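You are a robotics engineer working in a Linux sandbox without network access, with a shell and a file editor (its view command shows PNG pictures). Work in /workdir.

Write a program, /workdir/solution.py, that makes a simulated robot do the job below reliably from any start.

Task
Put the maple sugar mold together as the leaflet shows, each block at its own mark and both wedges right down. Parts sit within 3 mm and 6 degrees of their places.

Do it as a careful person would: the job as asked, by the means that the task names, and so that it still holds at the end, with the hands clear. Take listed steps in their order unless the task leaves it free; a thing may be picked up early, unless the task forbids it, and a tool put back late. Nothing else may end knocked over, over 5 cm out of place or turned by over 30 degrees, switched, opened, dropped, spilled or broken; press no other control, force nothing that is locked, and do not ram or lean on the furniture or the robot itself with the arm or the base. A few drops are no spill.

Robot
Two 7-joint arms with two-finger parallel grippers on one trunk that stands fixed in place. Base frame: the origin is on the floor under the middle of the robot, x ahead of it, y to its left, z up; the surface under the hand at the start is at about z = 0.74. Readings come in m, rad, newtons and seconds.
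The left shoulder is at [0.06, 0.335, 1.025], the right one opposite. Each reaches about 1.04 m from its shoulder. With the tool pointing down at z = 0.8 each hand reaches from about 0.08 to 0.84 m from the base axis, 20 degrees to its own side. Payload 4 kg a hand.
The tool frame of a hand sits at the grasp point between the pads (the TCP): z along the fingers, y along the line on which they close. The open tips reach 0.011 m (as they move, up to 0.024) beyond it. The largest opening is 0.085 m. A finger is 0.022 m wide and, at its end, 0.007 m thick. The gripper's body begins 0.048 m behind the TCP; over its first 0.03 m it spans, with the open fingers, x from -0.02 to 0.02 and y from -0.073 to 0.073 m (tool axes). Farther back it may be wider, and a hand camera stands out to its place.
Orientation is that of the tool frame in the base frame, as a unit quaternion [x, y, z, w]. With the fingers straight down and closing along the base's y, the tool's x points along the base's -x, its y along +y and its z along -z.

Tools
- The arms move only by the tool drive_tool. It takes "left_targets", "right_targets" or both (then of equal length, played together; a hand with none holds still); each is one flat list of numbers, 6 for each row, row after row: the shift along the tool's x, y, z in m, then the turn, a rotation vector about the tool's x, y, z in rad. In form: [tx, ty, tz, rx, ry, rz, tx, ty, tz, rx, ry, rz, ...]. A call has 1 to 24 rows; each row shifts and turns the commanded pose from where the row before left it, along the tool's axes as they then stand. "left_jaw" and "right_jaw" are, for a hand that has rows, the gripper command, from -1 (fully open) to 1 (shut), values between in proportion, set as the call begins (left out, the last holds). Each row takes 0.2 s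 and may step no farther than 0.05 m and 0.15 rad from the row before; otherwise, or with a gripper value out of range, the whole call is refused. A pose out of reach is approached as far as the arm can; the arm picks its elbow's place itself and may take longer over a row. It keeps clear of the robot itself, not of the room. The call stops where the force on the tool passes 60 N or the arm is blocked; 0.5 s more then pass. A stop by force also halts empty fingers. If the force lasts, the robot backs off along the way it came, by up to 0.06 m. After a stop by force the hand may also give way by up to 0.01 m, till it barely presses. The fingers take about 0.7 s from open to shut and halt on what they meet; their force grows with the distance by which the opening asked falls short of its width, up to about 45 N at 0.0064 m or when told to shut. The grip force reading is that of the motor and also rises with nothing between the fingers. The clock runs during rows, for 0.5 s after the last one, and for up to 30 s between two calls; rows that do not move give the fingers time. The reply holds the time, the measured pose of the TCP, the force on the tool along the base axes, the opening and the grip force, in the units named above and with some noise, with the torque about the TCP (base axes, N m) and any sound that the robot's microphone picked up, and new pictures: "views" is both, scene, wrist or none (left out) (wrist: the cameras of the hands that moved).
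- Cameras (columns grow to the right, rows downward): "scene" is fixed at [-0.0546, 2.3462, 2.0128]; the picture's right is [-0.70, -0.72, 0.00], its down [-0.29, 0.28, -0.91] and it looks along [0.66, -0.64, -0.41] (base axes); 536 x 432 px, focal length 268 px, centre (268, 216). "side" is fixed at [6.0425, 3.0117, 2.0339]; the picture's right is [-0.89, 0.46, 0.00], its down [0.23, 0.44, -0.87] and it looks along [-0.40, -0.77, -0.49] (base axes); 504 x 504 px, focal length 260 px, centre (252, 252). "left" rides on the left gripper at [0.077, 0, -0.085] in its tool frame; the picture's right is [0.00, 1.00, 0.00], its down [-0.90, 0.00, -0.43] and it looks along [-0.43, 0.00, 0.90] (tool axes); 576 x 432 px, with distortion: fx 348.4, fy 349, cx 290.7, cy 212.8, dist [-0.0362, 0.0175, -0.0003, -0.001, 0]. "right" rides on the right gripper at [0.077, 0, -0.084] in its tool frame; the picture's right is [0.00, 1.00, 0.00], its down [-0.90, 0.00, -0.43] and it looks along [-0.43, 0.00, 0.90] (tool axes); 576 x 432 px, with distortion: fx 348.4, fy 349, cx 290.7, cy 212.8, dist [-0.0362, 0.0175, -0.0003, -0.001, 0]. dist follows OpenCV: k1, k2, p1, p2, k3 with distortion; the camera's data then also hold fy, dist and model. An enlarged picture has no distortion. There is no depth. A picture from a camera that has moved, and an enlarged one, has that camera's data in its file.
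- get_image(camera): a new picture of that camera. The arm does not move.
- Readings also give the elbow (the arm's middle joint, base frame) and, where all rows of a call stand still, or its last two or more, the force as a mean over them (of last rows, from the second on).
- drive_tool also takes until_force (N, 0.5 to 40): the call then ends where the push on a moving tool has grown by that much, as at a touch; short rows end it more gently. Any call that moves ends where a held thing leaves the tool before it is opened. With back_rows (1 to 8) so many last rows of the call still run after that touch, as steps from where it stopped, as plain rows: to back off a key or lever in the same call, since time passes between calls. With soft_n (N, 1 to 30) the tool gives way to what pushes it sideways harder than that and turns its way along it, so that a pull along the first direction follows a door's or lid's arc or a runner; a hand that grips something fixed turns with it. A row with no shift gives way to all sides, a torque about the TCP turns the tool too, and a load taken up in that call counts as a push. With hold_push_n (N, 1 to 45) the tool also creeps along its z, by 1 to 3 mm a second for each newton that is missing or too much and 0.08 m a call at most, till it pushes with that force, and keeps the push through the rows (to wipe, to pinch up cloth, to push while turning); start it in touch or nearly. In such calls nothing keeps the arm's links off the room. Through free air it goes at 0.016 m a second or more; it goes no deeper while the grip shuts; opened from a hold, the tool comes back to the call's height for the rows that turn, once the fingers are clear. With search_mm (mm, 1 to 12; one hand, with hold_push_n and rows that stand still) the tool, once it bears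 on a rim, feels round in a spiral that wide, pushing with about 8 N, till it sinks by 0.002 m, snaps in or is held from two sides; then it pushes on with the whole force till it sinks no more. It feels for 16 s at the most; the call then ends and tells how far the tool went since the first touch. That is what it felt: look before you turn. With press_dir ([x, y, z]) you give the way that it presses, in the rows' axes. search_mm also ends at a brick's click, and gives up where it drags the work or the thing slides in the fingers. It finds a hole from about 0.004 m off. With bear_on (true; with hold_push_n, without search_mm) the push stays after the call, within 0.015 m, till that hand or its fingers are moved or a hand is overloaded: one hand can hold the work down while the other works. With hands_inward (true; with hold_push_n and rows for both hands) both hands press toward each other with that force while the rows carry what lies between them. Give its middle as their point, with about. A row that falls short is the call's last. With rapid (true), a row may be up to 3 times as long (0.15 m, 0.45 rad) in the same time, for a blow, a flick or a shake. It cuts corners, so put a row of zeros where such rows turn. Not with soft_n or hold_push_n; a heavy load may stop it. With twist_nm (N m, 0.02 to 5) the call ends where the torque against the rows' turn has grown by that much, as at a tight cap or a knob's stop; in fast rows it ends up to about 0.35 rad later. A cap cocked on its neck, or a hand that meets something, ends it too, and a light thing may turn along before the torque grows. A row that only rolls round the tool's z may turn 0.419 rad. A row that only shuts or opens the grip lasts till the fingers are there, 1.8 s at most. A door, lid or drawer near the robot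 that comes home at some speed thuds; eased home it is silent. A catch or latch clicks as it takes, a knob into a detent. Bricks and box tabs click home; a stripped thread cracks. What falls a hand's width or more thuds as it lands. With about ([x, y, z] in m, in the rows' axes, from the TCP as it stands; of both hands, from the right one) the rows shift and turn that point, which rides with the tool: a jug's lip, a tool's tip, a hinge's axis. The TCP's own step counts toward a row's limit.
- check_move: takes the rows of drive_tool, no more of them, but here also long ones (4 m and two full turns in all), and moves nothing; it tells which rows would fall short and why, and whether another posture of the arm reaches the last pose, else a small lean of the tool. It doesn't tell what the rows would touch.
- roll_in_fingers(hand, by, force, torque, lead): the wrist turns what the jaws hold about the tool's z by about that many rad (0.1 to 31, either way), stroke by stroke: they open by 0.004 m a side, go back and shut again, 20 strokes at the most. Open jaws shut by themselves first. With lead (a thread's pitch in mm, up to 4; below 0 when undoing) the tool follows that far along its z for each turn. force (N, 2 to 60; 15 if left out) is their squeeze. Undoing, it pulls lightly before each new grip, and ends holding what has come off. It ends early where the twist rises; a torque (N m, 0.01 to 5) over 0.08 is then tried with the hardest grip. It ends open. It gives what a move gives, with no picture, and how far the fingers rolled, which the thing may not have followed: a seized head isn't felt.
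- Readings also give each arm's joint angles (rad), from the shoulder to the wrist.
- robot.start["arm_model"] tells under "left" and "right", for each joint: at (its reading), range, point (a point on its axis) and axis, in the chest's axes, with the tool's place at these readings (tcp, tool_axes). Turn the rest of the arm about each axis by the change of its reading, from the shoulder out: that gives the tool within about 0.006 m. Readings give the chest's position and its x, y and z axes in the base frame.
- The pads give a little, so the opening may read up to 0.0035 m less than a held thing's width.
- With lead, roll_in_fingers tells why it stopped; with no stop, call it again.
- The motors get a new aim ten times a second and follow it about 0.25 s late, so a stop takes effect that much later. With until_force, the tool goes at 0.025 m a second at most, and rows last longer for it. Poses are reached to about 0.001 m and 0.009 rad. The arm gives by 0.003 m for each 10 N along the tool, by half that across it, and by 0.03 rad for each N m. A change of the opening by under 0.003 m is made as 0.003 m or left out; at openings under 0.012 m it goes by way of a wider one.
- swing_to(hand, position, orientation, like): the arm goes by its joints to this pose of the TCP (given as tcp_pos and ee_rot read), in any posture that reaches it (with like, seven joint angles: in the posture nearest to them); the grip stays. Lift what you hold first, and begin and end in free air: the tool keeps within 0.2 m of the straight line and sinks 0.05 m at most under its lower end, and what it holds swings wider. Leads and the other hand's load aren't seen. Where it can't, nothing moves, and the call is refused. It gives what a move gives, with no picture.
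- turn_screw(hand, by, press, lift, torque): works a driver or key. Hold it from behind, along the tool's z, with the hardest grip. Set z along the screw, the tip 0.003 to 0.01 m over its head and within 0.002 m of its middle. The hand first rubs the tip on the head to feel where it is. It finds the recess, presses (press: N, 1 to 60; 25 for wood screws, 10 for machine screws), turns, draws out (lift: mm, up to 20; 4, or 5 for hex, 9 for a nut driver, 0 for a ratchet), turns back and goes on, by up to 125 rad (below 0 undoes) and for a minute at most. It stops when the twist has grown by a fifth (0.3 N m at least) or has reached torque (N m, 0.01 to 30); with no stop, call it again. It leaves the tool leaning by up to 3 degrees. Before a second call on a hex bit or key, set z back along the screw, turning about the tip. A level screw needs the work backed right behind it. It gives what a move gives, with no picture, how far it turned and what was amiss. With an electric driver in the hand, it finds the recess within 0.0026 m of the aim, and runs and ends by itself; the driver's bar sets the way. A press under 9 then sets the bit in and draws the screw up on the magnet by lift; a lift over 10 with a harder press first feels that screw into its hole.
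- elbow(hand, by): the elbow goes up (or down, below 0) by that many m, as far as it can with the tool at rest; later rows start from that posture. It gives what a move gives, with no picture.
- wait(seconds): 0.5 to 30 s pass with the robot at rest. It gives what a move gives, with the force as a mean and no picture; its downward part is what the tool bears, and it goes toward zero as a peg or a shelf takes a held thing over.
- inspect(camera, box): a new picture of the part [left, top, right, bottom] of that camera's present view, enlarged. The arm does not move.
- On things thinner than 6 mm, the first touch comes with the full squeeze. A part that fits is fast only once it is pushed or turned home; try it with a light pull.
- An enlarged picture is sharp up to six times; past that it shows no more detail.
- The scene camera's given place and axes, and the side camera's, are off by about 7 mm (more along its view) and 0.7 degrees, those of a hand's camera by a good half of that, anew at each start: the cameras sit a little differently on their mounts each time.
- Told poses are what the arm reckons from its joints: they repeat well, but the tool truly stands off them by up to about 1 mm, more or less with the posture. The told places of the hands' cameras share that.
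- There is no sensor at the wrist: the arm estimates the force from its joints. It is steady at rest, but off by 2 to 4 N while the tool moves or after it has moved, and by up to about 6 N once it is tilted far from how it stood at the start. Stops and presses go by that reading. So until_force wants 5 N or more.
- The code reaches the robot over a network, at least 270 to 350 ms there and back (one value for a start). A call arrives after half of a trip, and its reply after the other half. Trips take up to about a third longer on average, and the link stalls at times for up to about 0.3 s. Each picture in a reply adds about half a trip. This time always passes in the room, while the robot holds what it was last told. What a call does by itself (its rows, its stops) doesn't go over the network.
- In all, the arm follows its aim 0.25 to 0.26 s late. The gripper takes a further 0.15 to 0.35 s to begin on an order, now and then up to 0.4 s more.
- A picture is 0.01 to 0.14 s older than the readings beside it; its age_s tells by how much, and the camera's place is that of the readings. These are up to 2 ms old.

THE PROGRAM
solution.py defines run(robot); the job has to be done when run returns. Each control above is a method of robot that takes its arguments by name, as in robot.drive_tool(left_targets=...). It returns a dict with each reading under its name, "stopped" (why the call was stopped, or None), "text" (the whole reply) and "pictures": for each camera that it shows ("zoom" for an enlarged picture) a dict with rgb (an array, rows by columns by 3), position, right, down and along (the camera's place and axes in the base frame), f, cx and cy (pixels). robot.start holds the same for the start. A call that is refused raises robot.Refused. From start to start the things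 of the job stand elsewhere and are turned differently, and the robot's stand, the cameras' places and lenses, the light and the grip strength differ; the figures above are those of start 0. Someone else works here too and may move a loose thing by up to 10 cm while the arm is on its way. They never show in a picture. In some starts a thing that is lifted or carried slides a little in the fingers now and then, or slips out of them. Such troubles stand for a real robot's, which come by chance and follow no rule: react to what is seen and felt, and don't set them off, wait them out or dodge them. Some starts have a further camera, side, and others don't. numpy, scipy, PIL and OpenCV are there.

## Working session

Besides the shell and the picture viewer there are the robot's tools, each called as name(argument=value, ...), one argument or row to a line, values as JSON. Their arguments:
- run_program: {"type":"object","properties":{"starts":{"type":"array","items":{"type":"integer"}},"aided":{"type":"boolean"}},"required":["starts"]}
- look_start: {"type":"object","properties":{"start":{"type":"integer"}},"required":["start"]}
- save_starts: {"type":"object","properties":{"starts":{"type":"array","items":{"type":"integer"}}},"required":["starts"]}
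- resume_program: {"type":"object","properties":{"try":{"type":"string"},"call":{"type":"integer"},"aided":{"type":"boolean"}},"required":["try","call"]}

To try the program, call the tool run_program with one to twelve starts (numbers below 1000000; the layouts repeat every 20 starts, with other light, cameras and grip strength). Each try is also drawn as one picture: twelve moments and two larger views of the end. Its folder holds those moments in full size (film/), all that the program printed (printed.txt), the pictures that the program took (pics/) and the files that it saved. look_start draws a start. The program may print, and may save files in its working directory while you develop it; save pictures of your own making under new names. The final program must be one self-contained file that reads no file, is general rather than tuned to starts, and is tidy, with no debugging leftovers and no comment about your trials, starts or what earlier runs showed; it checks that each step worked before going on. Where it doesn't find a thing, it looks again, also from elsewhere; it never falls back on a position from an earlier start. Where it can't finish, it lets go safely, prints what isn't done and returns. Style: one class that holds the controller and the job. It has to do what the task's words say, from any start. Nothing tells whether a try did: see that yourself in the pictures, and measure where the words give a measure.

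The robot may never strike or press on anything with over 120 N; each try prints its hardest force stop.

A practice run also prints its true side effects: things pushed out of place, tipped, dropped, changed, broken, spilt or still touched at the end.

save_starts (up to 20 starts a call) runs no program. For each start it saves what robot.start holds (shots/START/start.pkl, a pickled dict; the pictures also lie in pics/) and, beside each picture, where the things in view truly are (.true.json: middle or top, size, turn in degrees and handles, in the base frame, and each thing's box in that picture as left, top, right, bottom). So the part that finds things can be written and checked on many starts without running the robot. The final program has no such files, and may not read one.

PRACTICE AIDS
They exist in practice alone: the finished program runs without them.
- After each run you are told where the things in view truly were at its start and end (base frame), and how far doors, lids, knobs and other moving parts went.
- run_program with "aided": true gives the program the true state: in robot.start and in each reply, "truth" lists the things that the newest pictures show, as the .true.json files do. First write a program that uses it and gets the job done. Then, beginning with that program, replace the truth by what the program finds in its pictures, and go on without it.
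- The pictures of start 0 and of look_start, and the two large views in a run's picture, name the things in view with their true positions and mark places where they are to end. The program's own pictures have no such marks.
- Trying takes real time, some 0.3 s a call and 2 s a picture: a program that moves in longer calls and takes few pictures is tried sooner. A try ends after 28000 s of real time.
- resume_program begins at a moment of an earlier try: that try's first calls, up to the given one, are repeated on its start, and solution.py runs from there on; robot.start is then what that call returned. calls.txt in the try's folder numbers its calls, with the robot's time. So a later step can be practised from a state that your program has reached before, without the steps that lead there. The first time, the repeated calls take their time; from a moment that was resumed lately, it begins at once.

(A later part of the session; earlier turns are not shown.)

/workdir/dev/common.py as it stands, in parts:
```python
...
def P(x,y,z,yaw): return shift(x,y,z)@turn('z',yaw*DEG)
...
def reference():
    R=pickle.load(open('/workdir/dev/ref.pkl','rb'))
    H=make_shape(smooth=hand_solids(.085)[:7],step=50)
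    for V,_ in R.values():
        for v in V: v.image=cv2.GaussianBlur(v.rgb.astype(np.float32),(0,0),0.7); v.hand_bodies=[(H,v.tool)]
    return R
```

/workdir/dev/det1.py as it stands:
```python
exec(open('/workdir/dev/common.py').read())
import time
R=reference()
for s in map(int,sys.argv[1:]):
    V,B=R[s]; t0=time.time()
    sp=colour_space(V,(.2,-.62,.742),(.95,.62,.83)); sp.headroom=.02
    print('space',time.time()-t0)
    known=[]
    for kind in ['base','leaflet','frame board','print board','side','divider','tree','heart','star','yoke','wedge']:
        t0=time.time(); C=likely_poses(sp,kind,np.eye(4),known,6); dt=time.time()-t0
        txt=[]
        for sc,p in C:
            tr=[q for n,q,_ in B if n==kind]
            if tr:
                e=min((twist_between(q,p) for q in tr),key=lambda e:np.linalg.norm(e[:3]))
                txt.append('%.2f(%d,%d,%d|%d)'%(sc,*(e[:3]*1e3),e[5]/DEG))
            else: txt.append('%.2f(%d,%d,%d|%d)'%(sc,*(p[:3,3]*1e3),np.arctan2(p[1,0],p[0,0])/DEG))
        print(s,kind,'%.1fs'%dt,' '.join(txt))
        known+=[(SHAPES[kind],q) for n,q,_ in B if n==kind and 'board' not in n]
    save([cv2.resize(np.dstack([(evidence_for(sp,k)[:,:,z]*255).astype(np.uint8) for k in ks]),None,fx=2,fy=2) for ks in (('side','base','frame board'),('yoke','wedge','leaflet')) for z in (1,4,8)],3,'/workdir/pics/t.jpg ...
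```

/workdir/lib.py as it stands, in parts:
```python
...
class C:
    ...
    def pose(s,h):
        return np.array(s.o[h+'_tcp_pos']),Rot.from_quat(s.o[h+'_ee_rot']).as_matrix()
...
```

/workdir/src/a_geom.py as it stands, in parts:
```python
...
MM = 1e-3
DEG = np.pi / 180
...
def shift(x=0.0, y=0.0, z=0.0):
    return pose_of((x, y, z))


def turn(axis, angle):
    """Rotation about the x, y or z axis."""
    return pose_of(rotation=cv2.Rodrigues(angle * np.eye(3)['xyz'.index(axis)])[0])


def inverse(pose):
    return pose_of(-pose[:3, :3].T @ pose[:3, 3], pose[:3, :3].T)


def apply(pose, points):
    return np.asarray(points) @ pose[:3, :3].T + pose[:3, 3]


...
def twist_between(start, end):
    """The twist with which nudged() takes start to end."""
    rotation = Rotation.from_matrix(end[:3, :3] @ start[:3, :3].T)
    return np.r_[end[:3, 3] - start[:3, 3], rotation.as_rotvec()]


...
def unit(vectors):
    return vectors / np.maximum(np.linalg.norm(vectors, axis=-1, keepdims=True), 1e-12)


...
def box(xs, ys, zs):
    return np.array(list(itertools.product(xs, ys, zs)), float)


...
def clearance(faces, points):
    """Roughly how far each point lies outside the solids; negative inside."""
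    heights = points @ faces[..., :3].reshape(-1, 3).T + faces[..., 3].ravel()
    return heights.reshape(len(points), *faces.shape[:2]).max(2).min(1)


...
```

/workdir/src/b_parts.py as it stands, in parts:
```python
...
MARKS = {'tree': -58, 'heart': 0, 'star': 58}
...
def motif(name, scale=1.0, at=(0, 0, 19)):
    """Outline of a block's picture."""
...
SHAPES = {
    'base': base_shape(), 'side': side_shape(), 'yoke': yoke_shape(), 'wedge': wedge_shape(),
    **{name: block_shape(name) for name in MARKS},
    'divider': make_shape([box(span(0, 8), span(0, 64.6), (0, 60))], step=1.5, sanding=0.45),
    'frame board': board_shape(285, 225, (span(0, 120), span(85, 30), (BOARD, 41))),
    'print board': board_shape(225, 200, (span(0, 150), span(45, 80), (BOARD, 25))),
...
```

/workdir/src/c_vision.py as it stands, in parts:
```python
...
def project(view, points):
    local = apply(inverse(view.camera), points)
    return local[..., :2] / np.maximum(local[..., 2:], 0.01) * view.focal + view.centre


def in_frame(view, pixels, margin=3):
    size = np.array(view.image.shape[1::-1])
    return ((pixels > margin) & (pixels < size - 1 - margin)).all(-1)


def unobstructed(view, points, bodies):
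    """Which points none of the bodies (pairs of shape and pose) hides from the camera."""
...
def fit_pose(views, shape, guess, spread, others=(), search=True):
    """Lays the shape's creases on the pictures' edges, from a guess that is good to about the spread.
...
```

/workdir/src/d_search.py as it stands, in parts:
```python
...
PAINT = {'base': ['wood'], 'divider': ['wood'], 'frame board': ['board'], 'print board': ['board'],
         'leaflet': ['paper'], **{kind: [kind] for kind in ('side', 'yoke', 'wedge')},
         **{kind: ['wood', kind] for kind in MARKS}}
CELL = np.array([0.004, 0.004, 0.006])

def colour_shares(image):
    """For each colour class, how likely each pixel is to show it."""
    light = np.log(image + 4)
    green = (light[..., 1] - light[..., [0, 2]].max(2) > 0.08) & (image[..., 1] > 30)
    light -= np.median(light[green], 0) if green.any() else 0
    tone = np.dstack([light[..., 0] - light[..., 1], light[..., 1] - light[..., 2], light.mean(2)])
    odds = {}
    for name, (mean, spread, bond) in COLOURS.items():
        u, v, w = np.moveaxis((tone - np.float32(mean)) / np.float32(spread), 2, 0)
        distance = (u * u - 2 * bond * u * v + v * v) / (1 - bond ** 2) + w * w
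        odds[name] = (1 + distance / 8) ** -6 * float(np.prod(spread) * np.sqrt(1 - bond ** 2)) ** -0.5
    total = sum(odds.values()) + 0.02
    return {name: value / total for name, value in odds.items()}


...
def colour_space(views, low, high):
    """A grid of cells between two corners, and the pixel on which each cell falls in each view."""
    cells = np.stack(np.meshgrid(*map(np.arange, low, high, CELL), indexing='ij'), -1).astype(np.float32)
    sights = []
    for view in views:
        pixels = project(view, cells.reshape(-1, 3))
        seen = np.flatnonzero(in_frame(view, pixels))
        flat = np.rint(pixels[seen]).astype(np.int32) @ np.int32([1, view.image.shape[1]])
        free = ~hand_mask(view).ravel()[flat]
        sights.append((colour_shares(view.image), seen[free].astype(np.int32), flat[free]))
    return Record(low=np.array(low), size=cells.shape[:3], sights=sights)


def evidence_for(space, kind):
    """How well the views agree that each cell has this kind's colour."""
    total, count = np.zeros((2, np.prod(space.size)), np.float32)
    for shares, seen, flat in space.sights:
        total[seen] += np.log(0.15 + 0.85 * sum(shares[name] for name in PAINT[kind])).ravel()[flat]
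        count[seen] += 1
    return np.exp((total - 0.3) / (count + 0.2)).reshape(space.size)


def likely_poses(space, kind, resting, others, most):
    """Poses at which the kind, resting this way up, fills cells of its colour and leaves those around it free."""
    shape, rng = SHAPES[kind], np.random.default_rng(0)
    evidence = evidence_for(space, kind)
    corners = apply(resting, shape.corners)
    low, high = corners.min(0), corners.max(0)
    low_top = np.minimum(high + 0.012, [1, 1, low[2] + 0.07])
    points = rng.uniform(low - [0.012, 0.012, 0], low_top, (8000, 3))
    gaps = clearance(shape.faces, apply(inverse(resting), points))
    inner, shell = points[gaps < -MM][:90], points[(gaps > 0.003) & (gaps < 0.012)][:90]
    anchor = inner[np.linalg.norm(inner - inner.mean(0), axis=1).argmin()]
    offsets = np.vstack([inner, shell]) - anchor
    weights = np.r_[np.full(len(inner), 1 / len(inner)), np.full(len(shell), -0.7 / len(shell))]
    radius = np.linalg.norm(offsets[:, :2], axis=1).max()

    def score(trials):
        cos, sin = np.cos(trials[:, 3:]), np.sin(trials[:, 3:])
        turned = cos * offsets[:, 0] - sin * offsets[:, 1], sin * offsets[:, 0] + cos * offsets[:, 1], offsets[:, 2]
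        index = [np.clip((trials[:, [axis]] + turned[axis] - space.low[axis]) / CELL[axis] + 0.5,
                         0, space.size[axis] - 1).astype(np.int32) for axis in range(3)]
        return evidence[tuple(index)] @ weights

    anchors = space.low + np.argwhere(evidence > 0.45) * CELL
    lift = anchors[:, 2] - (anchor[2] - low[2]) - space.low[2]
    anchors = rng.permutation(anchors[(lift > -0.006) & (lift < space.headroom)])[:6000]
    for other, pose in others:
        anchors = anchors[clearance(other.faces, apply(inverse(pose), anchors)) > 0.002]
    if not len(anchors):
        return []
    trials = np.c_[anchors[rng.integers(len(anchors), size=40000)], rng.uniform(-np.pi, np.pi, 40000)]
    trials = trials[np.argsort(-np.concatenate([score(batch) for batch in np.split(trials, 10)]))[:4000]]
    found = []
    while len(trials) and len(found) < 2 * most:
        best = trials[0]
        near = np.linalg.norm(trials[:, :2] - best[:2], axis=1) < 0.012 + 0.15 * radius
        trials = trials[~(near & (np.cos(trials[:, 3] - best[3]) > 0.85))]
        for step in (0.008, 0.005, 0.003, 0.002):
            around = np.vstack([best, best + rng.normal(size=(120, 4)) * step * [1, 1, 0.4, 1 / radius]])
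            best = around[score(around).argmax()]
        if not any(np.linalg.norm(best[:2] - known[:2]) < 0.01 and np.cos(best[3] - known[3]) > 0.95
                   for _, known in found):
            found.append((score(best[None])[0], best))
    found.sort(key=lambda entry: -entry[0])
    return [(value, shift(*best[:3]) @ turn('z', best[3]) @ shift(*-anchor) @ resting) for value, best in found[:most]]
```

View /workdir/pics/t.jpg

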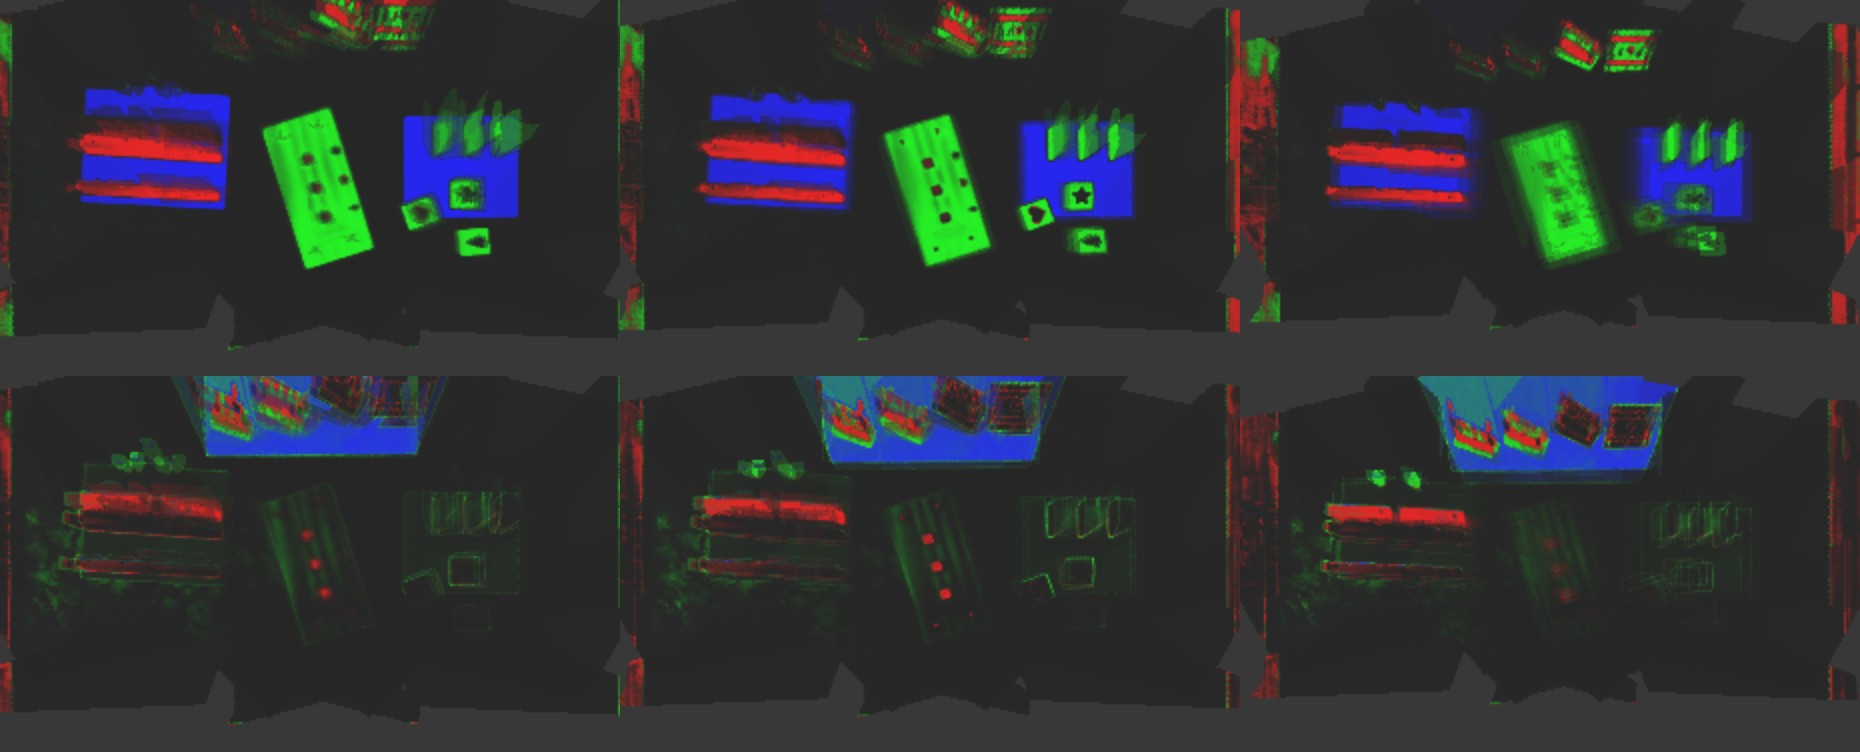

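```bash
cd /workdir; python - <<'E'
s=open('src/d_search.py').read()
a=s.index("    low_top ="); b=s.index("    def score")
s=s[:a]+'''    radius = np.linalg.norm((high - low)[:2]) / 2
    inner = rng.uniform(low, np.minimum(high, [1, 1, low[2] + 0.06]), (12000, 3))
    shell = inner + unit(rng.normal(size=inner.shape) * [1, 1, 0]) * (0.009 + 0.13 * radius)
    depth, gap = (clearance(shape.faces, apply(inverse(resting), points)) for points in (inner, shell))
    inner, shell = (points[(depth < -MM) & (gap > 0.003)][:100] for points in (inner, shell))
    anchor = inner[np.linalg.norm(inner - inner.mean(0), axis=1).argmin()]
    offsets = np.vstack([inner, shell]) - anchor
    weights = np.repeat([1, -0.7], len(inner)) / len(inner)

'''+s[b:]
open('src/d_search.py','w').write(s)
E
python dev/det1.py 2 6 10 | cut -c1-150
```

```text
space 1.0070314407348633
2 base 0.3s 0.73(1,1,2|179) 0.70(2,-1,4|1) 0.58(17,0,11|2) 0.55(11,-8,3|-8) 0.53(-60,0,5|1) 0.53(48,1,4|-179)
2 leaflet 0.2s 0.34(925,23,748|173) 0.34(949,31,747|-5) 0.34(924,-266,741|165) 0.33(919,-225,745|134) 0.32(792,-105,765|95) 0.32(896,-91,762|90)
2 frame board 0.2s 0.49(30,-602,-2|94) 0.46(-39,-601,7|98) 0.45(35,-35,-1|-85) 0.44(17,-15,-3|-177) 0.43(43,-425,-3|-95) 0.43(76,2,-5|116)
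2 print board 0.3s 0.46(-9,581,20|2) 0.46(-4,619,18|-11) 0.44(8,642,9|-14) 0.43(-7,566,20|-4) 0.42(27,636,2|0) 0.42(29,578,2|1)
2 side 0.2s 0.75(-1,3,4|0) 0.74(1,1,4|-179) 0.74(0,1,3|-1) 0.73(-2,0,-10|-179) 0.72(-1,-18,8|179) 0.69(-1,13,5|-178)
2 divider 0.2s 0.59(2,0,4|-179) 0.54(1,0,5|-2) 0.51(-153,4,-5|-94) 0.51(-118,-6,-21|-91) 0.51(-116,71,-23|-90) 0.51(-124,-12,-8|90)
2 tree 0.2s 0.68(0,0,0|-177) 0.65(0,1,4|0) 0.64(37,188,2|3) 0.64(40,188,-3|-87) 0.63(31,63,1|-86) 0.61(41,190,4|-173)
2 heart 0.2s 0.70(0,4,1|1) 0.67(0,2,1|173) 0.66(-2,5,3|92) 0.64(-11,-119,5|1) 0.64(0,7,9|-88) 0.63(-40,-192,-12|89)
2 star 0.2s 0.69(0,0,1|-174) 0.68(-1,0,3|2) 0.67(0,-2,-6|90) 0.67(-31,-70,-7|90) 0.66(-1,0,3|-87) 0.65(-33,-66,-5|-89)
2 yoke 0.2s 0.64(2,4,-7|1) 0.64(1,1,4|177) 0.57(-14,18,-23|12) 0.56(-17,17,-23|-120) 0.55(-11,-10,-3|0) 0.51(15,15,-5|177)
2 wedge 0.3s 0.50(0,1,-1|-4) 0.47(2,0,0|164) 0.45(1,1,-5|143) 0.43(1,1,-6|-19) 0.42(-2,0,6|26) 0.42(-3,0,2|1)
space 1.0176169872283936
6 base 0.3s 0.69(0,-3,5|179) 0.63(3,1,-2|0) 0.61(-7,-1,-1|-1) 0.50(-57,-22,6|179) 0.50(25,6,-5|-1) 0.49(-33,-11,4|179)
6 leaflet 0.2s 0.32(853,-15,749|86) 0.31(951,-95,754|169) 0.30(968,55,738|8) 0.29(967,-86,758|-6) 0.29(845,-6,758|-89) 0.28(924,-22,757|121)
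6 frame board 0.2s 0.51(-6,-605,3|95) 0.51(38,-2,-1|-178) 0.51(-140,-69,3|-1) 0.51(-13,-34,8|-5) 0.50(-138,2,14|1) 0.50(-11,0,6|2)
6 print board 0.2s 0.40(-86,597,0|-3) 0.40(-10,-2,10|179) 0.40(-86,650,13|-7) 0.38(-90,546,0|-3) 0.37(11,577,-2|174) 0.37(-79,680,-8|-2)
6 side 0.2s 0.65(-1,-3,-3|0) 0.63(-1,-3,1|0) 0.61(2,8,-5|0) 0.61(0,-2,0|179) 0.59(0,-13,-6|-179) 0.57(1,-4,0|178)
6 divider 0.2s 0.59(1,0,5|178) 0.56(2,0,5|-178) 0.56(2,-1,2|178) 0.53(-210,-25,-23|81) 0.53(0,0,3|-1) 0.52(-3,0,4|1)
6 tree 0.2s 0.71(1,0,2|0) 0.68(0,0,10|178) 0.68(53,113,17|-165) 0.64(92,25,13|85) 0.64(54,115,16|107) 0.63(0,1,2|92)
6 heart 0.2s 0.73(-1,1,3|0) 0.72(-1,1,4|-177) 0.70(-55,-112,-4|-17) 0.68(-56,-111,0|162) 0.65(36,-87,2|74) 0.64(-1,3,0|81)
6 star 0.2s 0.75(1,0,0|179) 0.72(1,-1,0|1) 0.72(0,0,-1|-90) 0.72(1,0,0|95) 0.70(-91,-23,-1|92) 0.70(-91,-24,0|-82)
6 yoke 0.2s 0.56(-2,-3,5|-177) 0.56(-2,1,6|0) 0.52(-1,0,5|-178) 0.51(5,4,-6|2) 0.49(-14,-23,22|178) 0.49(3,56,3|-175)
6 wedge 0.2s 0.40(-4,-3,6|66) 0.40(2,0,2|33) 0.39(1,0,-1|0) 0.38(11,4,-10|86) 0.38(0,-1,7|170) 0.37(0,0,6|-151)
space 0.9707522392272949
10 base 0.3s 0.75(0,-1,4|179) 0.68(2,3,0|0) 0.60(-7,1,17|4) 0.52(-59,-29,4|179) 0.49(-79,-33,5|2) 0.48(53,23,5|179)
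10 leaflet 0.2s 0.31(901,-137,750|86) 0.29(883,-144,752|-92) 0.27(958,-80,751|32) 0.27(989,-67,746|24) 0.26(953,-84,748|-175) 0.25(939,-98,758|64)
10 frame board 0.2s 0.51(6,-609,1|84) 0.46(-66,-609,-2|-97) 0.45(-38,-40,-11|-98) 0.44(-6,-100,7|168) 0.44(1,39,-2|-109) 0.43(34,-440,-7|-101)
10 print board 0.2s 0.46(30,640,20|6) 0.44(46,667,-2|13) 0.42(43,590,14|8) 0.40(16,588,21|177) 0.39(24,563,18|-9) 0.38(35,537,-3|114)
10 side 0.3s 0.61(4,0,-8|178) 0.57(0,-9,-3|179) 0.56(5,13,-8|178) 0.56(1,-1,3|179) 0.56(4,2,-13|-2) 0.56(7,-1,-6|-1)
10 divider 0.2s 0.62(0,1,6|178) 0.58(-3,1,7|-4) 0.54(1,0,7|179) 0.50(-167,184,-26|116) 0.49(-171,199,-23|114) 0.48(-1,-2,-2|-7)
10 tree 0.2s 0.67(87,127,5|146) 0.65(78,56,10|144) 0.63(-1,6,12|93) 0.61(-3,1,8|0) 0.59(-2,0,5|-88) 0.58(-2,2,0|-175)
10 heart 0.2s 0.70(1,0,1|-176) 0.66(-8,-71,6|-177) 0.66(2,-1,-2|4) 0.65(0,1,1|-85) 0.62(1,0,2|96) 0.61(-87,-125,2|33)
10 star 0.2s 0.71(1,0,0|-178) 0.69(2,-2,-2|-2) 0.67(0,0,0|-85) 0.66(0,-1,0|93) 0.65(-80,-51,1|123) 0.64(-80,-52,2|32)
10 yoke 0.2s 0.70(0,0,0|0) 0.67(-1,0,4|-178) 0.61(9,-2,3|-178) 0.57(1,1,3|-3) 0.57(0,1,4|179) 0.50(19,-1,1|1)
10 wedge 0.2s 0.41(-6,-3,8|31) 0.41(-7,-4,6|60) 0.41(2,1,-4|27) 0.40(-3,0,2|32) 0.40(-1,0,2|8) 0.39(1,2,-6|171)
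```

```bash
cd /workdir; python - <<'E'
s=open('src/d_search.py').read()
s=s.replace('''        total[seen] += np.log(0.15 + 0.85 * sum(shares[name] for name in PAINT[kind])).ravel()[flat]
''','''        share = sum(shares[name] for name in PAINT[kind])
        if kind in FITTINGS:
            share = share + 0.6 * (1 - sum(shares[name] for name in {'table', 'board', *PAINT[kind]}))
        total[seen] += np.log(0.15 + 0.85 * share).ravel()[flat]
''')
s=s.replace("CELL =","FITTINGS = ('leaflet', 'frame board', 'print board')\nCELL =")
s=s.replace('''    anchors = space.low + np.argwhere(evidence > 0.45) * CELL
    lift = anchors[:, 2] - (anchor[2] - low[2]) - space.low[2]
    anchors = rng.permutation(anchors[(lift > -0.006) & (lift < space.headroom)])[:6000]
''','''    lowest = space.low[2] + anchor[2] - low[2]
    highest = lowest + (0 if kind in ('base', *FITTINGS) else space.headroom)
    anchors = space.low + np.argwhere(evidence > 0.45) * CELL
    anchors = rng.permutation(anchors[(anchors[:, 2] > lowest - 0.004) & (anchors[:, 2] < highest + 0.004)])[:6000]
''')
s=s.replace('''            best = around[score''','''            around[:, 2] = np.clip(around[:, 2], lowest, highest)
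            best = around[score''')
open('src/d_search.py','w').write(s)
E
sed -i 's/(.95,.62,.83)/(1.05,.62,.83)/' dev/det1.py; python dev/det1.py 2 6 10 4 17 14| cut -c1-150 | grep -E "base|board|leaf"; python - <<'E'
import json,glob
for s in (2,6,10,4,17,14):
    for f in glob.glob(f'/workdir/shots/{s}/pics/*.true.json'):
        d=json.load(open(f)); d=d if isinstance(d,list) else d.get('things',d)
        l=[t for t in d if 'leaf' in t['name']]
        if l: print(s,l[0]['centre'],l[0]['yaw']); break
E
```

```text
2 base 0.3s 0.73(2,1,0|-179) 0.68(5,-2,0|1) 0.66(-8,2,0|179) 0.57(32,-2,0|-1) 0.52(-63,-1,0|0) 0.51(53,1,0|178)
2 leaflet 0.2s 0.43(827,-104,742|93) 0.41(820,-103,742|-90) 0.37(792,-101,742|102) 0.37(949,50,742|-175) 0.37(943,46,742|6) 0.36(912,-108,742|86)
2 frame board 0.2s 0.49(4,3,-1|0) 0.45(17,-597,-1|89) 0.45(0,52,-1|2) 0.45(35,-36,-1|-85) 0.44(0,-71,-1|-3) 0.43(17,-3,-1|-177)
2 print board 0.2s 0.48(7,558,-1|-88) 0.46(32,575,-1|0) 0.46(32,637,-1|1) 0.45(-9,-2,-1|178) 0.44(7,647,-1|86) 0.44(24,632,-1|-7)
6 base 0.3s 0.69(0,-2,0|179) 0.63(5,2,0|0) 0.50(-59,-22,0|178) 0.46(-85,-29,0|1) 0.45(47,12,0|0) 0.44(-8,2,0|-15)
6 leaflet 0.2s 0.39(864,-4,742|-87) 0.39(874,-10,742|80) 0.37(886,-11,742|75) 0.37(921,20,742|115) 0.36(983,-120,742|-176) 0.33(907,8,742|-65)
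6 frame board 0.2s 0.51(-78,-614,-1|-85) 0.49(-5,-606,-1|94) 0.48(5,1,-1|-1) 0.46(-67,-602,-1|89) 0.45(-5,-66,-1|-13) 0.44(-3,-106,-1|10)
6 print board 0.2s 0.49(5,-1,-1|-2) 0.49(-2,0,-1|174) 0.44(36,558,-1|-93) 0.44(13,12,-1|79) 0.43(10,581,-1|175) 0.42(-13,-14,-1|-99)
10 base 0.3s 0.73(2,-1,0|179) 0.68(2,7,0|0) 0.66(14,4,0|-179) 0.60(-22,-8,0|0) 0.50(-48,-26,0|177) 0.49(-77,-36,0|3)
10 leaflet 0.2s 0.41(914,-146,742|82) 0.38(910,-143,742|-93) 0.38(894,-140,742|-96) 0.37(929,-146,742|77) 0.31(744,-90,742|30) 0.30(943,-134,742|-111)
10 frame board 0.2s 0.48(5,0,-1|0) 0.46(9,-609,-1|83) 0.44(-27,-40,-1|-107) 0.44(6,-6,-1|178) 0.44(-7,-103,-1|170) 0.43(-77,-608,-1|-88)
10 print board 0.2s 0.46(5,0,-2|-2) 0.45(29,562,-2|-87) 0.44(43,647,-2|6) 0.44(-2,-3,-2|179) 0.43(54,589,-2|4) 0.42(4,580,-2|-175)
4 base 0.3s 0.64(3,-1,1|179) 0.59(-4,1,1|2) 0.52(0,-27,1|-3) 0.49(-9,4,1|-170) 0.46(0,34,1|0) 0.45(2,-33,1|178)
4 leaflet 0.2s 0.34(901,78,742|95) 0.33(892,79,742|-87) 0.30(803,121,742|-125) 0.30(933,69,742|85) 0.29(838,-15,742|159) 0.29(914,73,742|-97)
4 frame board 0.3s 0.53(-43,-607,0|-91) 0.50(33,-602,0|94) 0.50(-11,-601,0|85) 0.46(-31,-603,0|96) 0.46(22,-605,0|-93) 0.45(36,-609,0|-88)
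4 print board 0.2s 0.51(5,-1,0|0) 0.50(-3,-1,0|179) 0.46(12,11,0|79) 0.45(-18,-10,0|-101) 0.43(-23,11,0|78) 0.41(27,-11,0|-100)
17 base 0.3s 0.71(1,-1,0|-179) 0.66(-1,-3,0|0) 0.65(4,8,0|-178) 0.63(-2,-16,0|-2) 0.53(-7,-63,0|179) 0.51(3,34,0|0)
17 leaflet 0.2s 0.47(806,-137,742|93) 0.45(811,-135,742|-85) 0.41(927,10,742|6) 0.39(847,-138,742|78) 0.37(874,-103,742|126) 0.37(916,-2,742|178)
17 frame board 0.2s 0.51(0,1,-1|-1) 0.46(30,-601,-1|94) 0.46(-5,-79,-1|-175) 0.46(32,-37,-1|-85) 0.45(3,-80,-1|0) 0.45(2,23,-1|3)
17 print board 0.2s 0.49(10,552,-2|-90) 0.48(-14,576,-2|179) 0.46(1,0,-2|-3) 0.45(-2,-4,-2|177) 0.43(12,649,-2|-88) 0.43(-14,634,-2|179)
14 base 0.3s 0.72(4,0,0|179) 0.68(0,-3,0|2) 0.64(11,-8,0|-1) 0.55(-29,23,0|179) 0.54(34,-23,0|-179) 0.51(-52,36,0|0)
14 leaflet 0.3s 0.38(912,-62,742|84) 0.36(899,-71,742|-95) 0.35(914,-61,742|-89) 0.34(908,-92,742|88) 0.34(961,-81,742|65) 0.31(711,-78,742|-34)
14 frame board 0.3s 0.49(-11,-78,-1|-5) 0.48(15,-634,-1|97) 0.46(7,0,-1|1) 0.42(4,13,-1|7) 0.41(-4,-36,-1|-3) 0.41(-58,-638,-1|-84)
14 print board 0.3s 0.46(5,1,0|-2) 0.46(2,-2,0|178) 0.43(15,593,0|-101) 0.41(7,10,0|87) 0.40(-7,0,0|-110) 0.40(23,577,0|-29)
17 [0.838, -0.129, 0.873] -83.0
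```

```bash
cd /workdir; cat >> src/d_search.py <<'E'


def overlap(shape, pose, others):
    """How deep the shape lies in the other bodies."""
    points = apply(pose, np.vstack([shape.points[::7], *(solid.mean(0) for solid in shape.solids)]))
    return -min((clearance(other.faces, apply(inverse(at), points)).min() for other, at in others), default=1)


def look_alikes(kind):
    """The turns after which the kind has nearly the same outline."""
    shape = SHAPES[kind]
    middle = shift(*(shape.low + shape.high) / 2)
    quarters = (1, 2, 3) if kind in (*MARKS, 'print board') else () if kind in ('wedge', 'divider', 'leaflet') else (2,)
    turns = [turn('z', quarter * np.pi / 2) for quarter in quarters]
    return [middle @ twin @ inverse(middle) for twin in turns]


def best_views(views, shape, pose, most):
    """The views that show the most of the shape, and from nearest."""
    points = apply(pose, shape.points[::len(shape.points) // 30])
    worth = [(in_frame(view, project(view, points)) & unobstructed(view, points, view.hand_bodies)).mean()
             / np.linalg.norm(view.camera[:3, 3] - pose[:3, 3]) for view in views]
    return [views[index] for index in np.argsort(worth)[::-1][:most]]


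def best_fit(views, kind, guess, spread, others):
    """The fit from this guess, or from the same one turned round if that is better."""
    shape = SHAPES[kind]
    fit = fit_pose(views, shape, guess, spread, others)
    if fit.support < 0.4:
        return fit
    near = [0.002] * 3 + [0.03] * 3
    twins = [fit_pose(views, shape, fit.pose @ twin, near, others) for twin in (np.eye(4), *look_alikes(kind))]
    return max([fit, *twins], key=lambda each: each.support)
E
cat > dev/det2.py <<'E'
exec(open('/workdir/dev/common.py').read())
import time
R=reference()
for s in map(int,sys.argv[1:]):
    V,B=R[s]; t0=time.time()
    sp=colour_space(V,(.2,-.62,.742),(1.05,.62,.83)); sp.headroom=.02
    known=[]
    for kind in ['base','leaflet','side','divider','tree','heart','star','print board','frame board','wedge','yoke']:
        t0=time.time(); C=likely_poses(sp,kind,np.eye(4),known,8); sh=SHAPES[kind]
        txt=[]; rad=np.linalg.norm(sh.high-sh.low)/2; fits=[]
        flat=kind in ('base',*FITTINGS)
        for sc,p in C:
            W=best_views(V,sh,p,4)
            r=best_fit(W,kind,p,[.004+.03*rad]*2+[.003 if flat else .005]+[.005 if flat else .12]*2+[.007/rad+.02],known); p=r.pose; fits.append(r)
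            tr=[q for n,q,_ in B if n==kind]
            if tr:
                e=min((twist_between(q,p) for q in tr),key=lambda e:np.linalg.norm(e[:3]))
                txt.append('%.2f(%d|%d)'%(r.support,np.linalg.norm(e[:3])*1e3,np.linalg.norm(e[3:])/DEG))
            else: txt.append('%.2f(%d,%d,%d|%d)'%(r.support,*(p[:3,3]*1e3),np.arctan2(p[1,0],p[0,0])/DEG))
        print(s,kind,'%.1fs'%(time.time()-t0),' '.join(txt))
        known+=[(SHAPES[kind],q) for n,q,_ in B if n==kind]
        if kind=='leaflet': known.append((sh,max(fits,key=lambda r:r.support).pose))
E
python dev/det2.py 2 6 10 4 | cut -c1-190
```

```text
2 base 2.8s 0.90(0|0) 0.88(0|0) 0.90(0|0) 0.90(0|0) 0.46(58|0) 0.36(80|179) 0.90(0|0) 0.46(58|0)
2 leaflet 0.9s 0.86(846,-104,742|90) 0.79(845,-103,742|-89) 0.39(827,-96,742|98) 0.42(959,27,741|-174) 0.39(955,31,744|1) 0.47(913,-109,746|89) 0.34(926,-79,741|80) 0.25(883,-183,741|121)
2 side 2.2s 0.83(0|0) 0.84(0|0) 0.88(0|0) 0.89(0|0) 0.84(0|0) 0.83(0|0) 0.53(11|7) 0.88(0|0)
2 divider 0.8s 0.79(0|179) 0.71(10|179) 0.39(153|93) 0.38(127|80) 0.77(0|0) 0.43(125|91) 0.35(114|93) 0.32(150|88)
2 tree 1.8s 0.85(0|0) 0.69(188|93) 0.85(0|0) 0.54(190|89) 0.67(73|92) 0.39(196|177) 0.76(70|91) 0.67(73|92)
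2 heart 3.0s 0.89(0|0) 0.64(2|12) 0.61(2|17) 0.80(188|93) 0.67(2|11) 0.68(118|25) 0.73(189|90) 0.76(120|19)
2 star 1.6s 0.87(0|0) 0.78(3|7) 0.87(0|0) 0.73(71|91) 0.80(2|4) 0.73(71|91) 0.73(120|19) 0.27(252|90)
2 print board 1.7s 0.49(562|90) 0.32(575|0) 0.23(634|2) 0.23(659|93) 0.87(0|0) 0.39(647|90) 0.87(0|0) 0.36(647|89)
2 frame board 1.6s 0.84(0|0) 0.84(0|0) 0.30(606|89) 0.42(57|0) 0.26(55|90) 0.41(104|0) 0.83(0|0) 0.33(608|89)
2 wedge 1.1s 0.87(1|0) 0.85(0|1) 0.86(1|2) 0.87(1|179) 0.87(1|179) 0.45(5|75) 0.87(0|1) 0.51(3|48)
2 yoke 1.5s 0.85(0|0) 0.85(0|0) 0.85(0|0) 0.85(0|0) 0.35(29|91) 0.27(30|16) 0.43(37|5) 0.47(23|178)
6 base 2.7s 0.83(0|0) 0.83(0|0) 0.34(77|179) 0.43(58|0) 0.44(58|0) 0.83(0|0) 0.83(0|0) 0.83(0|0)
6 leaflet 0.8s 0.86(893,-3,742|-88) 0.82(891,-3,743|91) 0.87(893,-4,741|90) 0.25(936,22,743|115) 0.51(1006,-110,743|177) 0.23(924,1,742|-70) 0.90(892,-4,743|-89) 0.22(943,21,743|118)
6 side 2.0s 0.79(0|0) 0.81(0|0) 0.79(0|0) 0.77(2|0) 0.76(4|2) 0.72(6|7) 0.80(1|0) 0.39(53|179)
6 divider 1.2s 0.68(3|179) 0.59(8|178) 0.64(10|179) 0.59(8|3) 0.69(3|3) 0.65(10|1) 0.55(141|90) 0.29(211|72)
6 tree 2.0s 0.81(0|0) 0.66(126|164) 0.66(126|164) 0.81(0|1) 0.76(96|94) 0.38(122|103) 0.81(0|1) 0.73(96|94)
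6 heart 2.4s 0.84(0|0) 0.84(0|0) 0.74(126|164) 0.74(126|164) 0.39(3|92) 0.78(94|69) 0.73(94|70) 0.76(94|69)
6 star 1.9s 0.86(0|0) 0.79(1|4) 0.86(0|0) 0.72(96|94) 0.86(0|0) 0.74(96|94) 0.37(92|159) 0.73(96|94)
6 print board 2.2s 0.85(0|0) 0.81(0|0) 0.51(570|86) 0.47(582|3) 0.29(17|90) 0.45(16|90) 0.44(582|177) 0.44(582|177)
6 frame board 0.9s 0.20(619|85) 0.32(611|93) 0.73(0|0) 0.31(92|0) 0.31(616|93) 0.24(617|93) 0.21(65|4) 0.31(611|86)
6 wedge 0.8s 0.79(0|3) 0.79(0|1) 0.82(1|1) 0.54(6|68) 0.73(2|14) 0.80(1|178) 0.58(2|65) 0.69(2|158)
6 yoke 1.6s 0.75(2|0) 0.75(1|0) 0.69(0|0) 0.70(1|1) 0.63(20|177) 0.49(61|177) 0.52(19|175) 0.47(19|178)
10 base 2.7s 0.85(0|0) 0.85(0|0) 0.86(0|0) 0.84(0|0) 0.42(33|0) 0.44(58|0) 0.46(58|179) 0.46(57|0)
10 leaflet 0.7s 0.94(949,-143,744|88) 0.92(948,-144,745|-91) 0.91(947,-143,745|-91) 0.94(949,-144,744|88) 0.32(747,-119,741|27) 0.42(976,-154,746|-103) 0.53(1063,-67,744|169) 0.14(805,-106,7
10 side 1.7s 0.82(0|0) 0.82(0|0) 0.80(0|0) 0.78(0|0) 0.59(12|179) 0.82(0|0) 0.78(0|0) 0.42(44|177)
10 divider 0.8s 0.80(0|179) 0.79(0|0) 0.77(1|179) 0.77(2|179) 0.77(1|1) 0.37(132|74) 0.42(259|117) 0.43(131|93)
10 tree 1.4s 0.72(153|144) 0.74(95|36) 0.72(4|6) 0.88(0|0) 0.88(0|0) 0.88(0|0) 0.72(96|34) 0.62(97|34)
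10 heart 2.0s 0.85(0|0) 0.75(73|179) 0.85(0|0) 0.70(1|8) 0.61(152|147) 0.78(153|144) 0.75(73|179) 0.79(153|144)
10 star 1.4s 0.84(0|0) 0.84(0|0) 0.75(73|179) 0.81(1|5) 0.73(2|8) 0.63(97|32) 0.78(95|36) 0.78(95|36)
10 print board 1.3s 0.85(0|0) 0.39(572|82) 0.25(651|0) 0.83(0|0) 0.41(582|8) 0.38(583|172) 0.37(571|97) 0.38(583|172)
10 frame board 1.0s 0.76(0|0) 0.28(622|83) 0.23(614|97) 0.18(61|96) 0.76(0|0) 0.76(0|0) 0.28(92|179) 0.31(46|89)
10 wedge 0.8s 0.62(3|68) 0.60(5|43) 0.87(0|2) 0.88(0|3) 0.87(0|0) 0.87(0|179) 0.88(0|2) 0.88(0|178)
10 yoke 1.5s 0.92(0|0) 0.91(0|0) 0.88(0|0) 0.87(0|0) 0.93(0|0) 0.51(37|179) 0.48(33|179) 0.54(19|21)
4 base 2.2s 0.84(0|0) 0.84(0|0) 0.84(0|0) 0.83(0|0) 0.49(24|179) 0.46(32|179) 0.42(84|0) 0.50(58|0)
4 leaflet 0.6s 0.84(928,80,744|92) 0.83(927,80,744|-88) 0.31(844,104,742|-124) 0.90(928,80,744|91) 0.28(869,-28,744|167) 0.83(927,80,744|-88) 0.29(890,-14,743|161) 0.31(891,-34,743|-17)
4 side 1.5s 0.93(0|0) 0.87(0|0) 0.88(0|0) 0.93(0|0) 0.64(10|179) 0.88(0|0) 0.59(13|179) 0.87(0|0)
4 divider 1.1s 0.78(0|179) 0.78(1|179) 0.76(0|0) 0.74(0|179) 0.74(1|179) 0.74(0|0) 0.78(1|1) 0.78(2|179)
4 tree 2.0s 0.82(0|0) 0.82(0|0) 0.66(156|82) 0.69(104|149) 0.66(156|82) 0.82(0|1) 0.83(0|1) 0.67(156|82)
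4 heart 2.7s 0.86(0|0) 0.85(1|0) 0.71(99|67) 0.73(1|7) 0.74(156|82) 0.86(0|1) 0.72(156|82) 0.62(155|84)
4 star 2.0s 0.80(0|1) 0.80(0|1) 0.74(103|150) 0.77(1|3) 0.70(2|7) 0.73(103|150) 0.70(99|67) 0.62(98|67)
4 print board 1.1s 0.83(0|0) 0.83(0|0) 0.38(17|90) 0.26(30|91) 0.34(24|90) 0.22(24|83) 0.30(650|89) 0.34(581|1)
4 frame board 0.9s 0.22(620|89) 0.29(565|90) 0.35(607|90) 0.21(609|90) 0.44(607|89) 0.25(589|80) 0.74(0|0) 0.29(636|179)
4 wedge 0.6s 0.90(1|2) 0.58(4|52) 0.59(4|45) 0.76(27|87) 0.92(168|87) 0.55(14|85) 0.91(164|85) 0.88(1|179)
4 yoke 1.5s 0.88(0|0) 0.88(0|0) 0.88(0|0) 0.88(0|0) 0.48(38|1) 0.44(25|9) 0.89(0|0) 0.41(54|177)
```

```bash
cd /workdir; python - <<'E'
s=open('src/d_search.py').read()
s=s[:s.index("def best_fit(")]
s=s.replace('''def colour_shares(image):
    """For each colour class, how likely each pixel is to show it."""
    light = np.log(image + 4)
''','''def colour_shares(image):
    """For each colour class, how likely each pixel is to show it."""
    light = np.log(image + 4)
''')
s=s.replace("sights.append((colour_shares(view.image), seen","view.shares = colour_shares(view.image)\n        sights.append((view.shares, seen")
s+='''def colour_match(views, kind, pose, others):
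    """How well the pictures show the kind's colours where this pose would put them."""
    shape = SHAPES[kind]
    points = np.random.default_rng(0).uniform(shape.low, shape.high, (600, 3))
    patches = [(points[clearance(shape.faces, points) < -MM][:100], PAINT[kind])]
    if kind in MARKS and pose[2, 2] > 0.7:
        points = box(np.arange(-20, 21, 2), np.arange(-20, 21, 2), [19])
        outline = motif(kind)[:, :2].astype(np.float32)
        depth = np.array([cv2.pointPolygonTest(outline, point[:2], True) for point in points])
        patches += [(points[depth > 1] * MM, [kind]), (points[(depth < -2.5) & (depth > -8)] * MM, ['wood'])]
    match = 1.0
    for points, names in patches:
        points, shares = apply(pose, points), [0.0]
        for view in views:
            pixels = project(view, points)
            seen = in_frame(view, pixels) & unobstructed(view, points, [*view.hand_bodies, *others])
            columns, rows = np.rint(pixels[seen]).astype(int).T
            shares.extend(sum(view.shares[name][rows, columns] for name in names))
        match = min(match, np.mean(shares))
    return match


def best_fit(views, kind, guess, others):
    """The best of the fits from a rough guess: level, tilted or turned round. Its merit also counts the colours."""
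    shape = SHAPES[kind]
    radius = np.linalg.norm(shape.high - shape.low) / 2
    views = best_views(views, shape, guess, 4)

    def attempt(start, slack, tilt, yaw):
        fit = fit_pose(views, shape, start, [slack, slack, 0.004, tilt, tilt, yaw], others)
        fit.match = colour_match(views, kind, fit.pose, others)
        fit.merit = fit.support * min(fit.match + 0.1, 1) ** 0.3 - 0.1 * tilt
        return fit

    tilts = (0.005,) if kind in ('base', *FITTINGS) else (0.01, min(0.006 / radius, 0.2))
    fits = [attempt(guess, 0.004 + 0.03 * radius, tilt, 0.02 + 0.007 / radius) for tilt in tilts]
    best = max(fits, key=lambda fit: fit.merit)
    if best.support > 0.4:
        fits += [attempt(best.pose @ twin, 0.002, 0.02, 0.03) for twin in (np.eye(4), *look_alikes(kind))]
    return max(fits, key=lambda fit: fit.merit)
'''
open('src/d_search.py','w').write(s)
s=open('dev/det2.py').read()
a=s.index("            W=best_views"); b=s.index("            tr=")
s=s[:a]+"            r=best_fit(V,kind,p,known); p=r.pose; fits.append(r)\n"+s[b:]
s=s.replace("'%.2f(%d|%d)'%(r.support,","'%.2f/%.2f(%d|%d)'%(r.merit,r.match,").replace("'%.2f(%d,%d,%d|%d)'%(r.support,","'%.2f/%.2f(%d,%d,%d|%d)'%(r.merit,r.match,")
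open('dev/det2.py','w').write(s)
E
python dev/det2.py 2 6 4 | cut -c1-170 | grep -vE "base|leaf"
```

```text
2 side 2.4s 0.83/0.93(0|0) 0.84/0.93(0|0) 0.88/0.91(0|0) 0.89/0.91(0|0) 0.84/0.93(0|0) 0.63/0.92(9|0) 0.85/0.95(0|0) 0.88/0.92(0|0)
2 divider 1.1s 0.78/0.86(0|179) 0.70/0.91(9|179) 0.40/0.78(152|95) 0.31/0.71(127|81) 0.76/0.88(0|0) 0.41/0.75(125|92) 0.36/0.83(113|113) 0.31/0.70(156|91)
2 tree 2.1s 0.84/0.88(0|0) 0.34/0.00(188|93) 0.84/0.88(0|0) 0.29/0.00(189|91) 0.31/0.00(73|92) 0.18/0.00(194|179) 0.38/0.00(70|91) 0.31/0.00(73|92)
2 heart 3.1s 0.89/0.90(0|0) 0.63/0.90(3|13) 0.90/0.88(0|0) 0.40/0.00(188|93) 0.64/0.89(2|12) 0.30/0.00(117|27) 0.39/0.00(188|93) 0.38/0.00(120|19)
2 star 1.7s 0.86/0.96(0|0) 0.73/0.93(2|7) 0.87/0.96(0|0) 0.38/0.00(71|91) 0.84/0.96(0|1) 0.38/0.00(71|91) 0.36/0.00(120|19) 0.18/0.00(252|90)
2 print board 1.4s 0.48/0.93(562|90) 0.32/0.94(575|0) 0.23/0.92(634|2) 0.22/0.80(659|93) 0.86/0.90(0|0) 0.38/0.84(647|90) 0.86/0.90(0|0) 0.36/0.88(647|89)
2 frame board 1.2s 0.84/0.88(0|0) 0.84/0.88(0|0) 0.25/0.43(606|89) 0.41/0.83(59|0) 0.25/0.80(55|90) 0.35/0.55(105|0) 0.64/0.86(10|0) 0.22/0.59(607|90)
2 wedge 1.3s 0.85/0.92(0|0) 0.87/0.93(1|0) 0.87/0.93(1|179) 0.47/0.91(2|142) 0.46/0.78(5|90) 0.84/0.81(0|0) 0.51/0.80(0|46) 0.47/0.74(4|82)
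2 yoke 1.8s 0.84/0.89(0|0) 0.84/0.89(0|0) 0.84/0.89(0|0) 0.84/0.89(0|0) 0.29/0.70(27|91) 0.22/0.46(31|14) 0.38/0.68(40|5) 0.45/0.78(23|178)
6 side 2.3s 0.78/0.89(0|0) 0.81/0.95(0|0) 0.78/0.89(0|0) 0.78/0.89(0|0) 0.77/0.90(3|1) 0.76/0.90(4|2) 0.80/0.95(1|0) 0.43/0.67(54|2)
6 divider 1.3s 0.69/0.88(1|179) 0.62/0.88(11|179) 0.64/0.92(10|179) 0.62/0.86(11|0) 0.69/0.88(1|0) 0.63/0.87(0|0) 0.28/0.39(202|72) 0.26/0.35(202|107)
6 tree 2.7s 0.80/0.93(0|0) 0.33/0.00(126|164) 0.33/0.00(126|164) 0.80/0.93(0|0) 0.38/0.00(96|94) 0.33/0.00(126|164) 0.68/0.90(2|10) 0.38/0.00(96|94)
6 heart 3.3s 0.84/0.90(0|0) 0.84/0.90(0|0) 0.35/0.00(125|164) 0.36/0.00(125|164) 0.84/0.89(0|0) 0.39/0.00(94|69) 0.39/0.00(94|69) 0.39/0.00(94|69)
6 star 2.6s 0.86/0.92(0|0) 0.86/0.91(0|0) 0.86/0.91(0|0) 0.36/0.00(96|94) 0.86/0.92(0|0) 0.37/0.00(96|94) 0.17/0.01(93|161) 0.36/0.00(96|94)
6 print board 1.6s 0.79/0.83(0|0) 0.83/0.82(0|0) 0.47/0.66(570|86) 0.42/0.76(582|177) 0.28/0.85(17|90) 0.29/0.84(25|90) 0.32/0.84(17|89) 0.34/0.68(582|2)
6 frame board 1.0s 0.18/0.34(619|86) 0.27/0.45(611|93) 0.27/0.50(93|0) 0.70/0.77(0|0) 0.21/0.41(617|93) 0.70/0.77(0|0) 0.25/0.74(15|11) 0.22/0.22(611|86)
6 wedge 1.1s 0.51/0.75(4|72) 0.76/0.79(0|0) 0.53/0.83(1|41) 0.80/0.81(0|1) 0.71/0.80(1|12) 0.72/0.77(0|170) 0.75/0.76(0|179) 0.77/0.80(0|171)
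6 yoke 2.1s 0.72/0.81(1|0) 0.72/0.80(1|0) 0.67/0.83(0|0) 0.68/0.84(1|1) 0.51/0.77(53|179) 0.58/0.74(21|179) 0.55/0.75(20|179) 0.46/0.78(24|9)
4 side 2.1s 0.91/0.85(0|0) 0.86/0.86(0|0) 0.86/0.86(0|0) 0.91/0.85(0|0) 0.64/0.85(9|179) 0.86/0.86(0|0) 0.92/0.85(0|0) 0.86/0.86(0|0)
4 divider 1.7s 0.78/0.91(0|179) 0.78/0.90(1|179) 0.75/0.87(0|0) 0.72/0.84(0|179) 0.65/0.87(4|179) 0.73/0.85(0|0) 0.78/0.91(1|1) 0.78/0.88(2|179)
4 tree 3.2s 0.82/0.92(0|0) 0.33/0.00(156|82) 0.82/0.91(0|0) 0.35/0.00(103|150) 0.33/0.00(156|82) 0.82/0.91(0|0) 0.82/0.91(0|0) 0.33/0.00(156|82)
4 heart 4.8s 0.86/0.92(1|0) 0.85/0.92(0|0) 0.35/0.00(99|67) 0.85/0.92(0|0) 0.37/0.00(156|82) 0.85/0.91(0|3) 0.37/0.00(156|82) 0.37/0.00(156|82)
4 star 3.1s 0.80/0.92(0|0) 0.80/0.92(0|0) 0.37/0.00(103|150) 0.56/0.90(4|13) 0.64/0.92(2|8) 0.36/0.00(103|150) 0.35/0.00(99|67) 0.36/0.00(99|67)
4 print board 1.7s 0.83/0.91(0|0) 0.83/0.91(0|0) 0.29/0.83(31|90) 0.38/0.90(17|90) 0.17/0.82(20|80) 0.25/0.84(19|93) 0.49/0.80(564|89) 0.29/0.89(653|85)
4 frame board 1.0s 0.18/0.45(608|89) 0.17/0.49(606|91) 0.31/0.55(606|90) 0.19/0.43(608|90) 0.19/0.46(609|90) 0.15/0.13(589|80) 0.72/0.81(0|0) 0.31/0.61(636|179)
4 wedge 1.0s 0.88/0.87(0|0) 0.69/0.84(5|91) 0.63/0.88(5|43) 0.63/0.88(8|39) 0.88/0.90(0|0) 0.57/0.89(0|51) 0.90/0.88(170|88) 0.56/0.81(9|92)
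4 yoke 2.3s 0.88/0.93(0|0) 0.88/0.93(0|0) 0.88/0.93(0|0) 0.47/0.76(31|179) 0.84/0.93(1|0) 0.88/0.93(0|0) 0.37/0.61(49|178) 0.88/0.86(0|0)
```

```bash
cd /workdir; cat > dev/t.py <<'E'
exec(open('/workdir/dev/common.py').read())
R=reference()
for s,kind in ((4,'wedge'),(6,'divider')):
    V,B=R[s]
    sp=colour_space(V,(.2,-.62,.742),(1.05,.62,.83)); sp.headroom=.02
    known=[(SHAPES[n],q) for n,q,_ in B if n in (('base','side','divider','tree','heart','star','print board','frame board') if kind=='wedge' else ('base','side'))]
    if s==4: known.append((SHAPES['leaflet'],P(.928,.080,.744,91)))
    for sc,p in likely_poses(sp,kind,np.eye(4),known,8):
        r=best_fit(V,kind,p,known)
        e=min((twist_between(q,r.pose) for n,q,_ in B if n==kind),key=lambda e:np.linalg.norm(e[:3]))
        print(kind,'%.2f %.2f'%(sc,r.merit),r.count,r.pose[:3,3]*1e3,e[:3]*1e3,'overlap %.4f'%overlap(SHAPES[kind],r.pose,known))
E
python dev/t.py
```

```text
wedge 0.42 0.88 230 [756.14 435.86 751.38] [-0.29 -0.2   0.13] overlap 0.0122
wedge 0.41 0.63 213 [755.27 365.   747.32] [-0.72 -1.45 -3.8 ] overlap 0.0139
wedge 0.41 0.89 79 [906.42 289.39 760.93] [150.43 -77.06   9.82] overlap 0.0094
wedge 0.41 0.88 70 [880.43 286.   744.27] [124.43 -80.45  -6.84] overlap 0.0109
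wedge 0.41 0.55 207 [759.63 440.52 742.9 ] [ 3.19  4.46 -8.35] overlap 0.0131
wedge 0.41 0.88 226 [755.8  366.4  751.18] [-0.2  -0.05  0.07] overlap 0.0119
wedge 0.41 0.63 235 [749.41 433.5  754.91] [-7.02 -2.56  3.66] overlap 0.0123
wedge 0.40 0.64 230 [750.59 434.29 754.31] [-5.84 -1.77  3.06] overlap 0.0141
divider 0.57 0.69 1056 [ 661.25 -244.01  752.33] [-0.28  0.81  0.63] overlap -0.1613
divider 0.56 0.62 771 [ 660.81 -303.95  764.16] [-0.48  0.42 11.31] overlap -0.2183
divider 0.55 0.64 644 [ 661.08 -364.92  763.24] [-0.25 -0.12 10.67] overlap -0.2751
divider 0.53 0.62 774 [ 660.77 -303.95  764.11] [-0.52  0.42 11.27] overlap -0.2183
divider 0.49 0.68 1056 [ 661.23 -243.98  752.26] [-0.3   0.85  0.56] overlap -0.1613
divider 0.49 0.63 644 [ 661.   -364.9   763.24] [-0.33 -0.11 10.67] overlap -0.2749
divider 0.46 0.24 612 [ 460.61 -334.36  748.39] [-200.68  -29.99   -4.46] overlap -0.1703
divider 0.46 0.34 850 [ 519.78 -296.73  748.48] [-141.51    7.64   -4.37] overlap -0.1501
```

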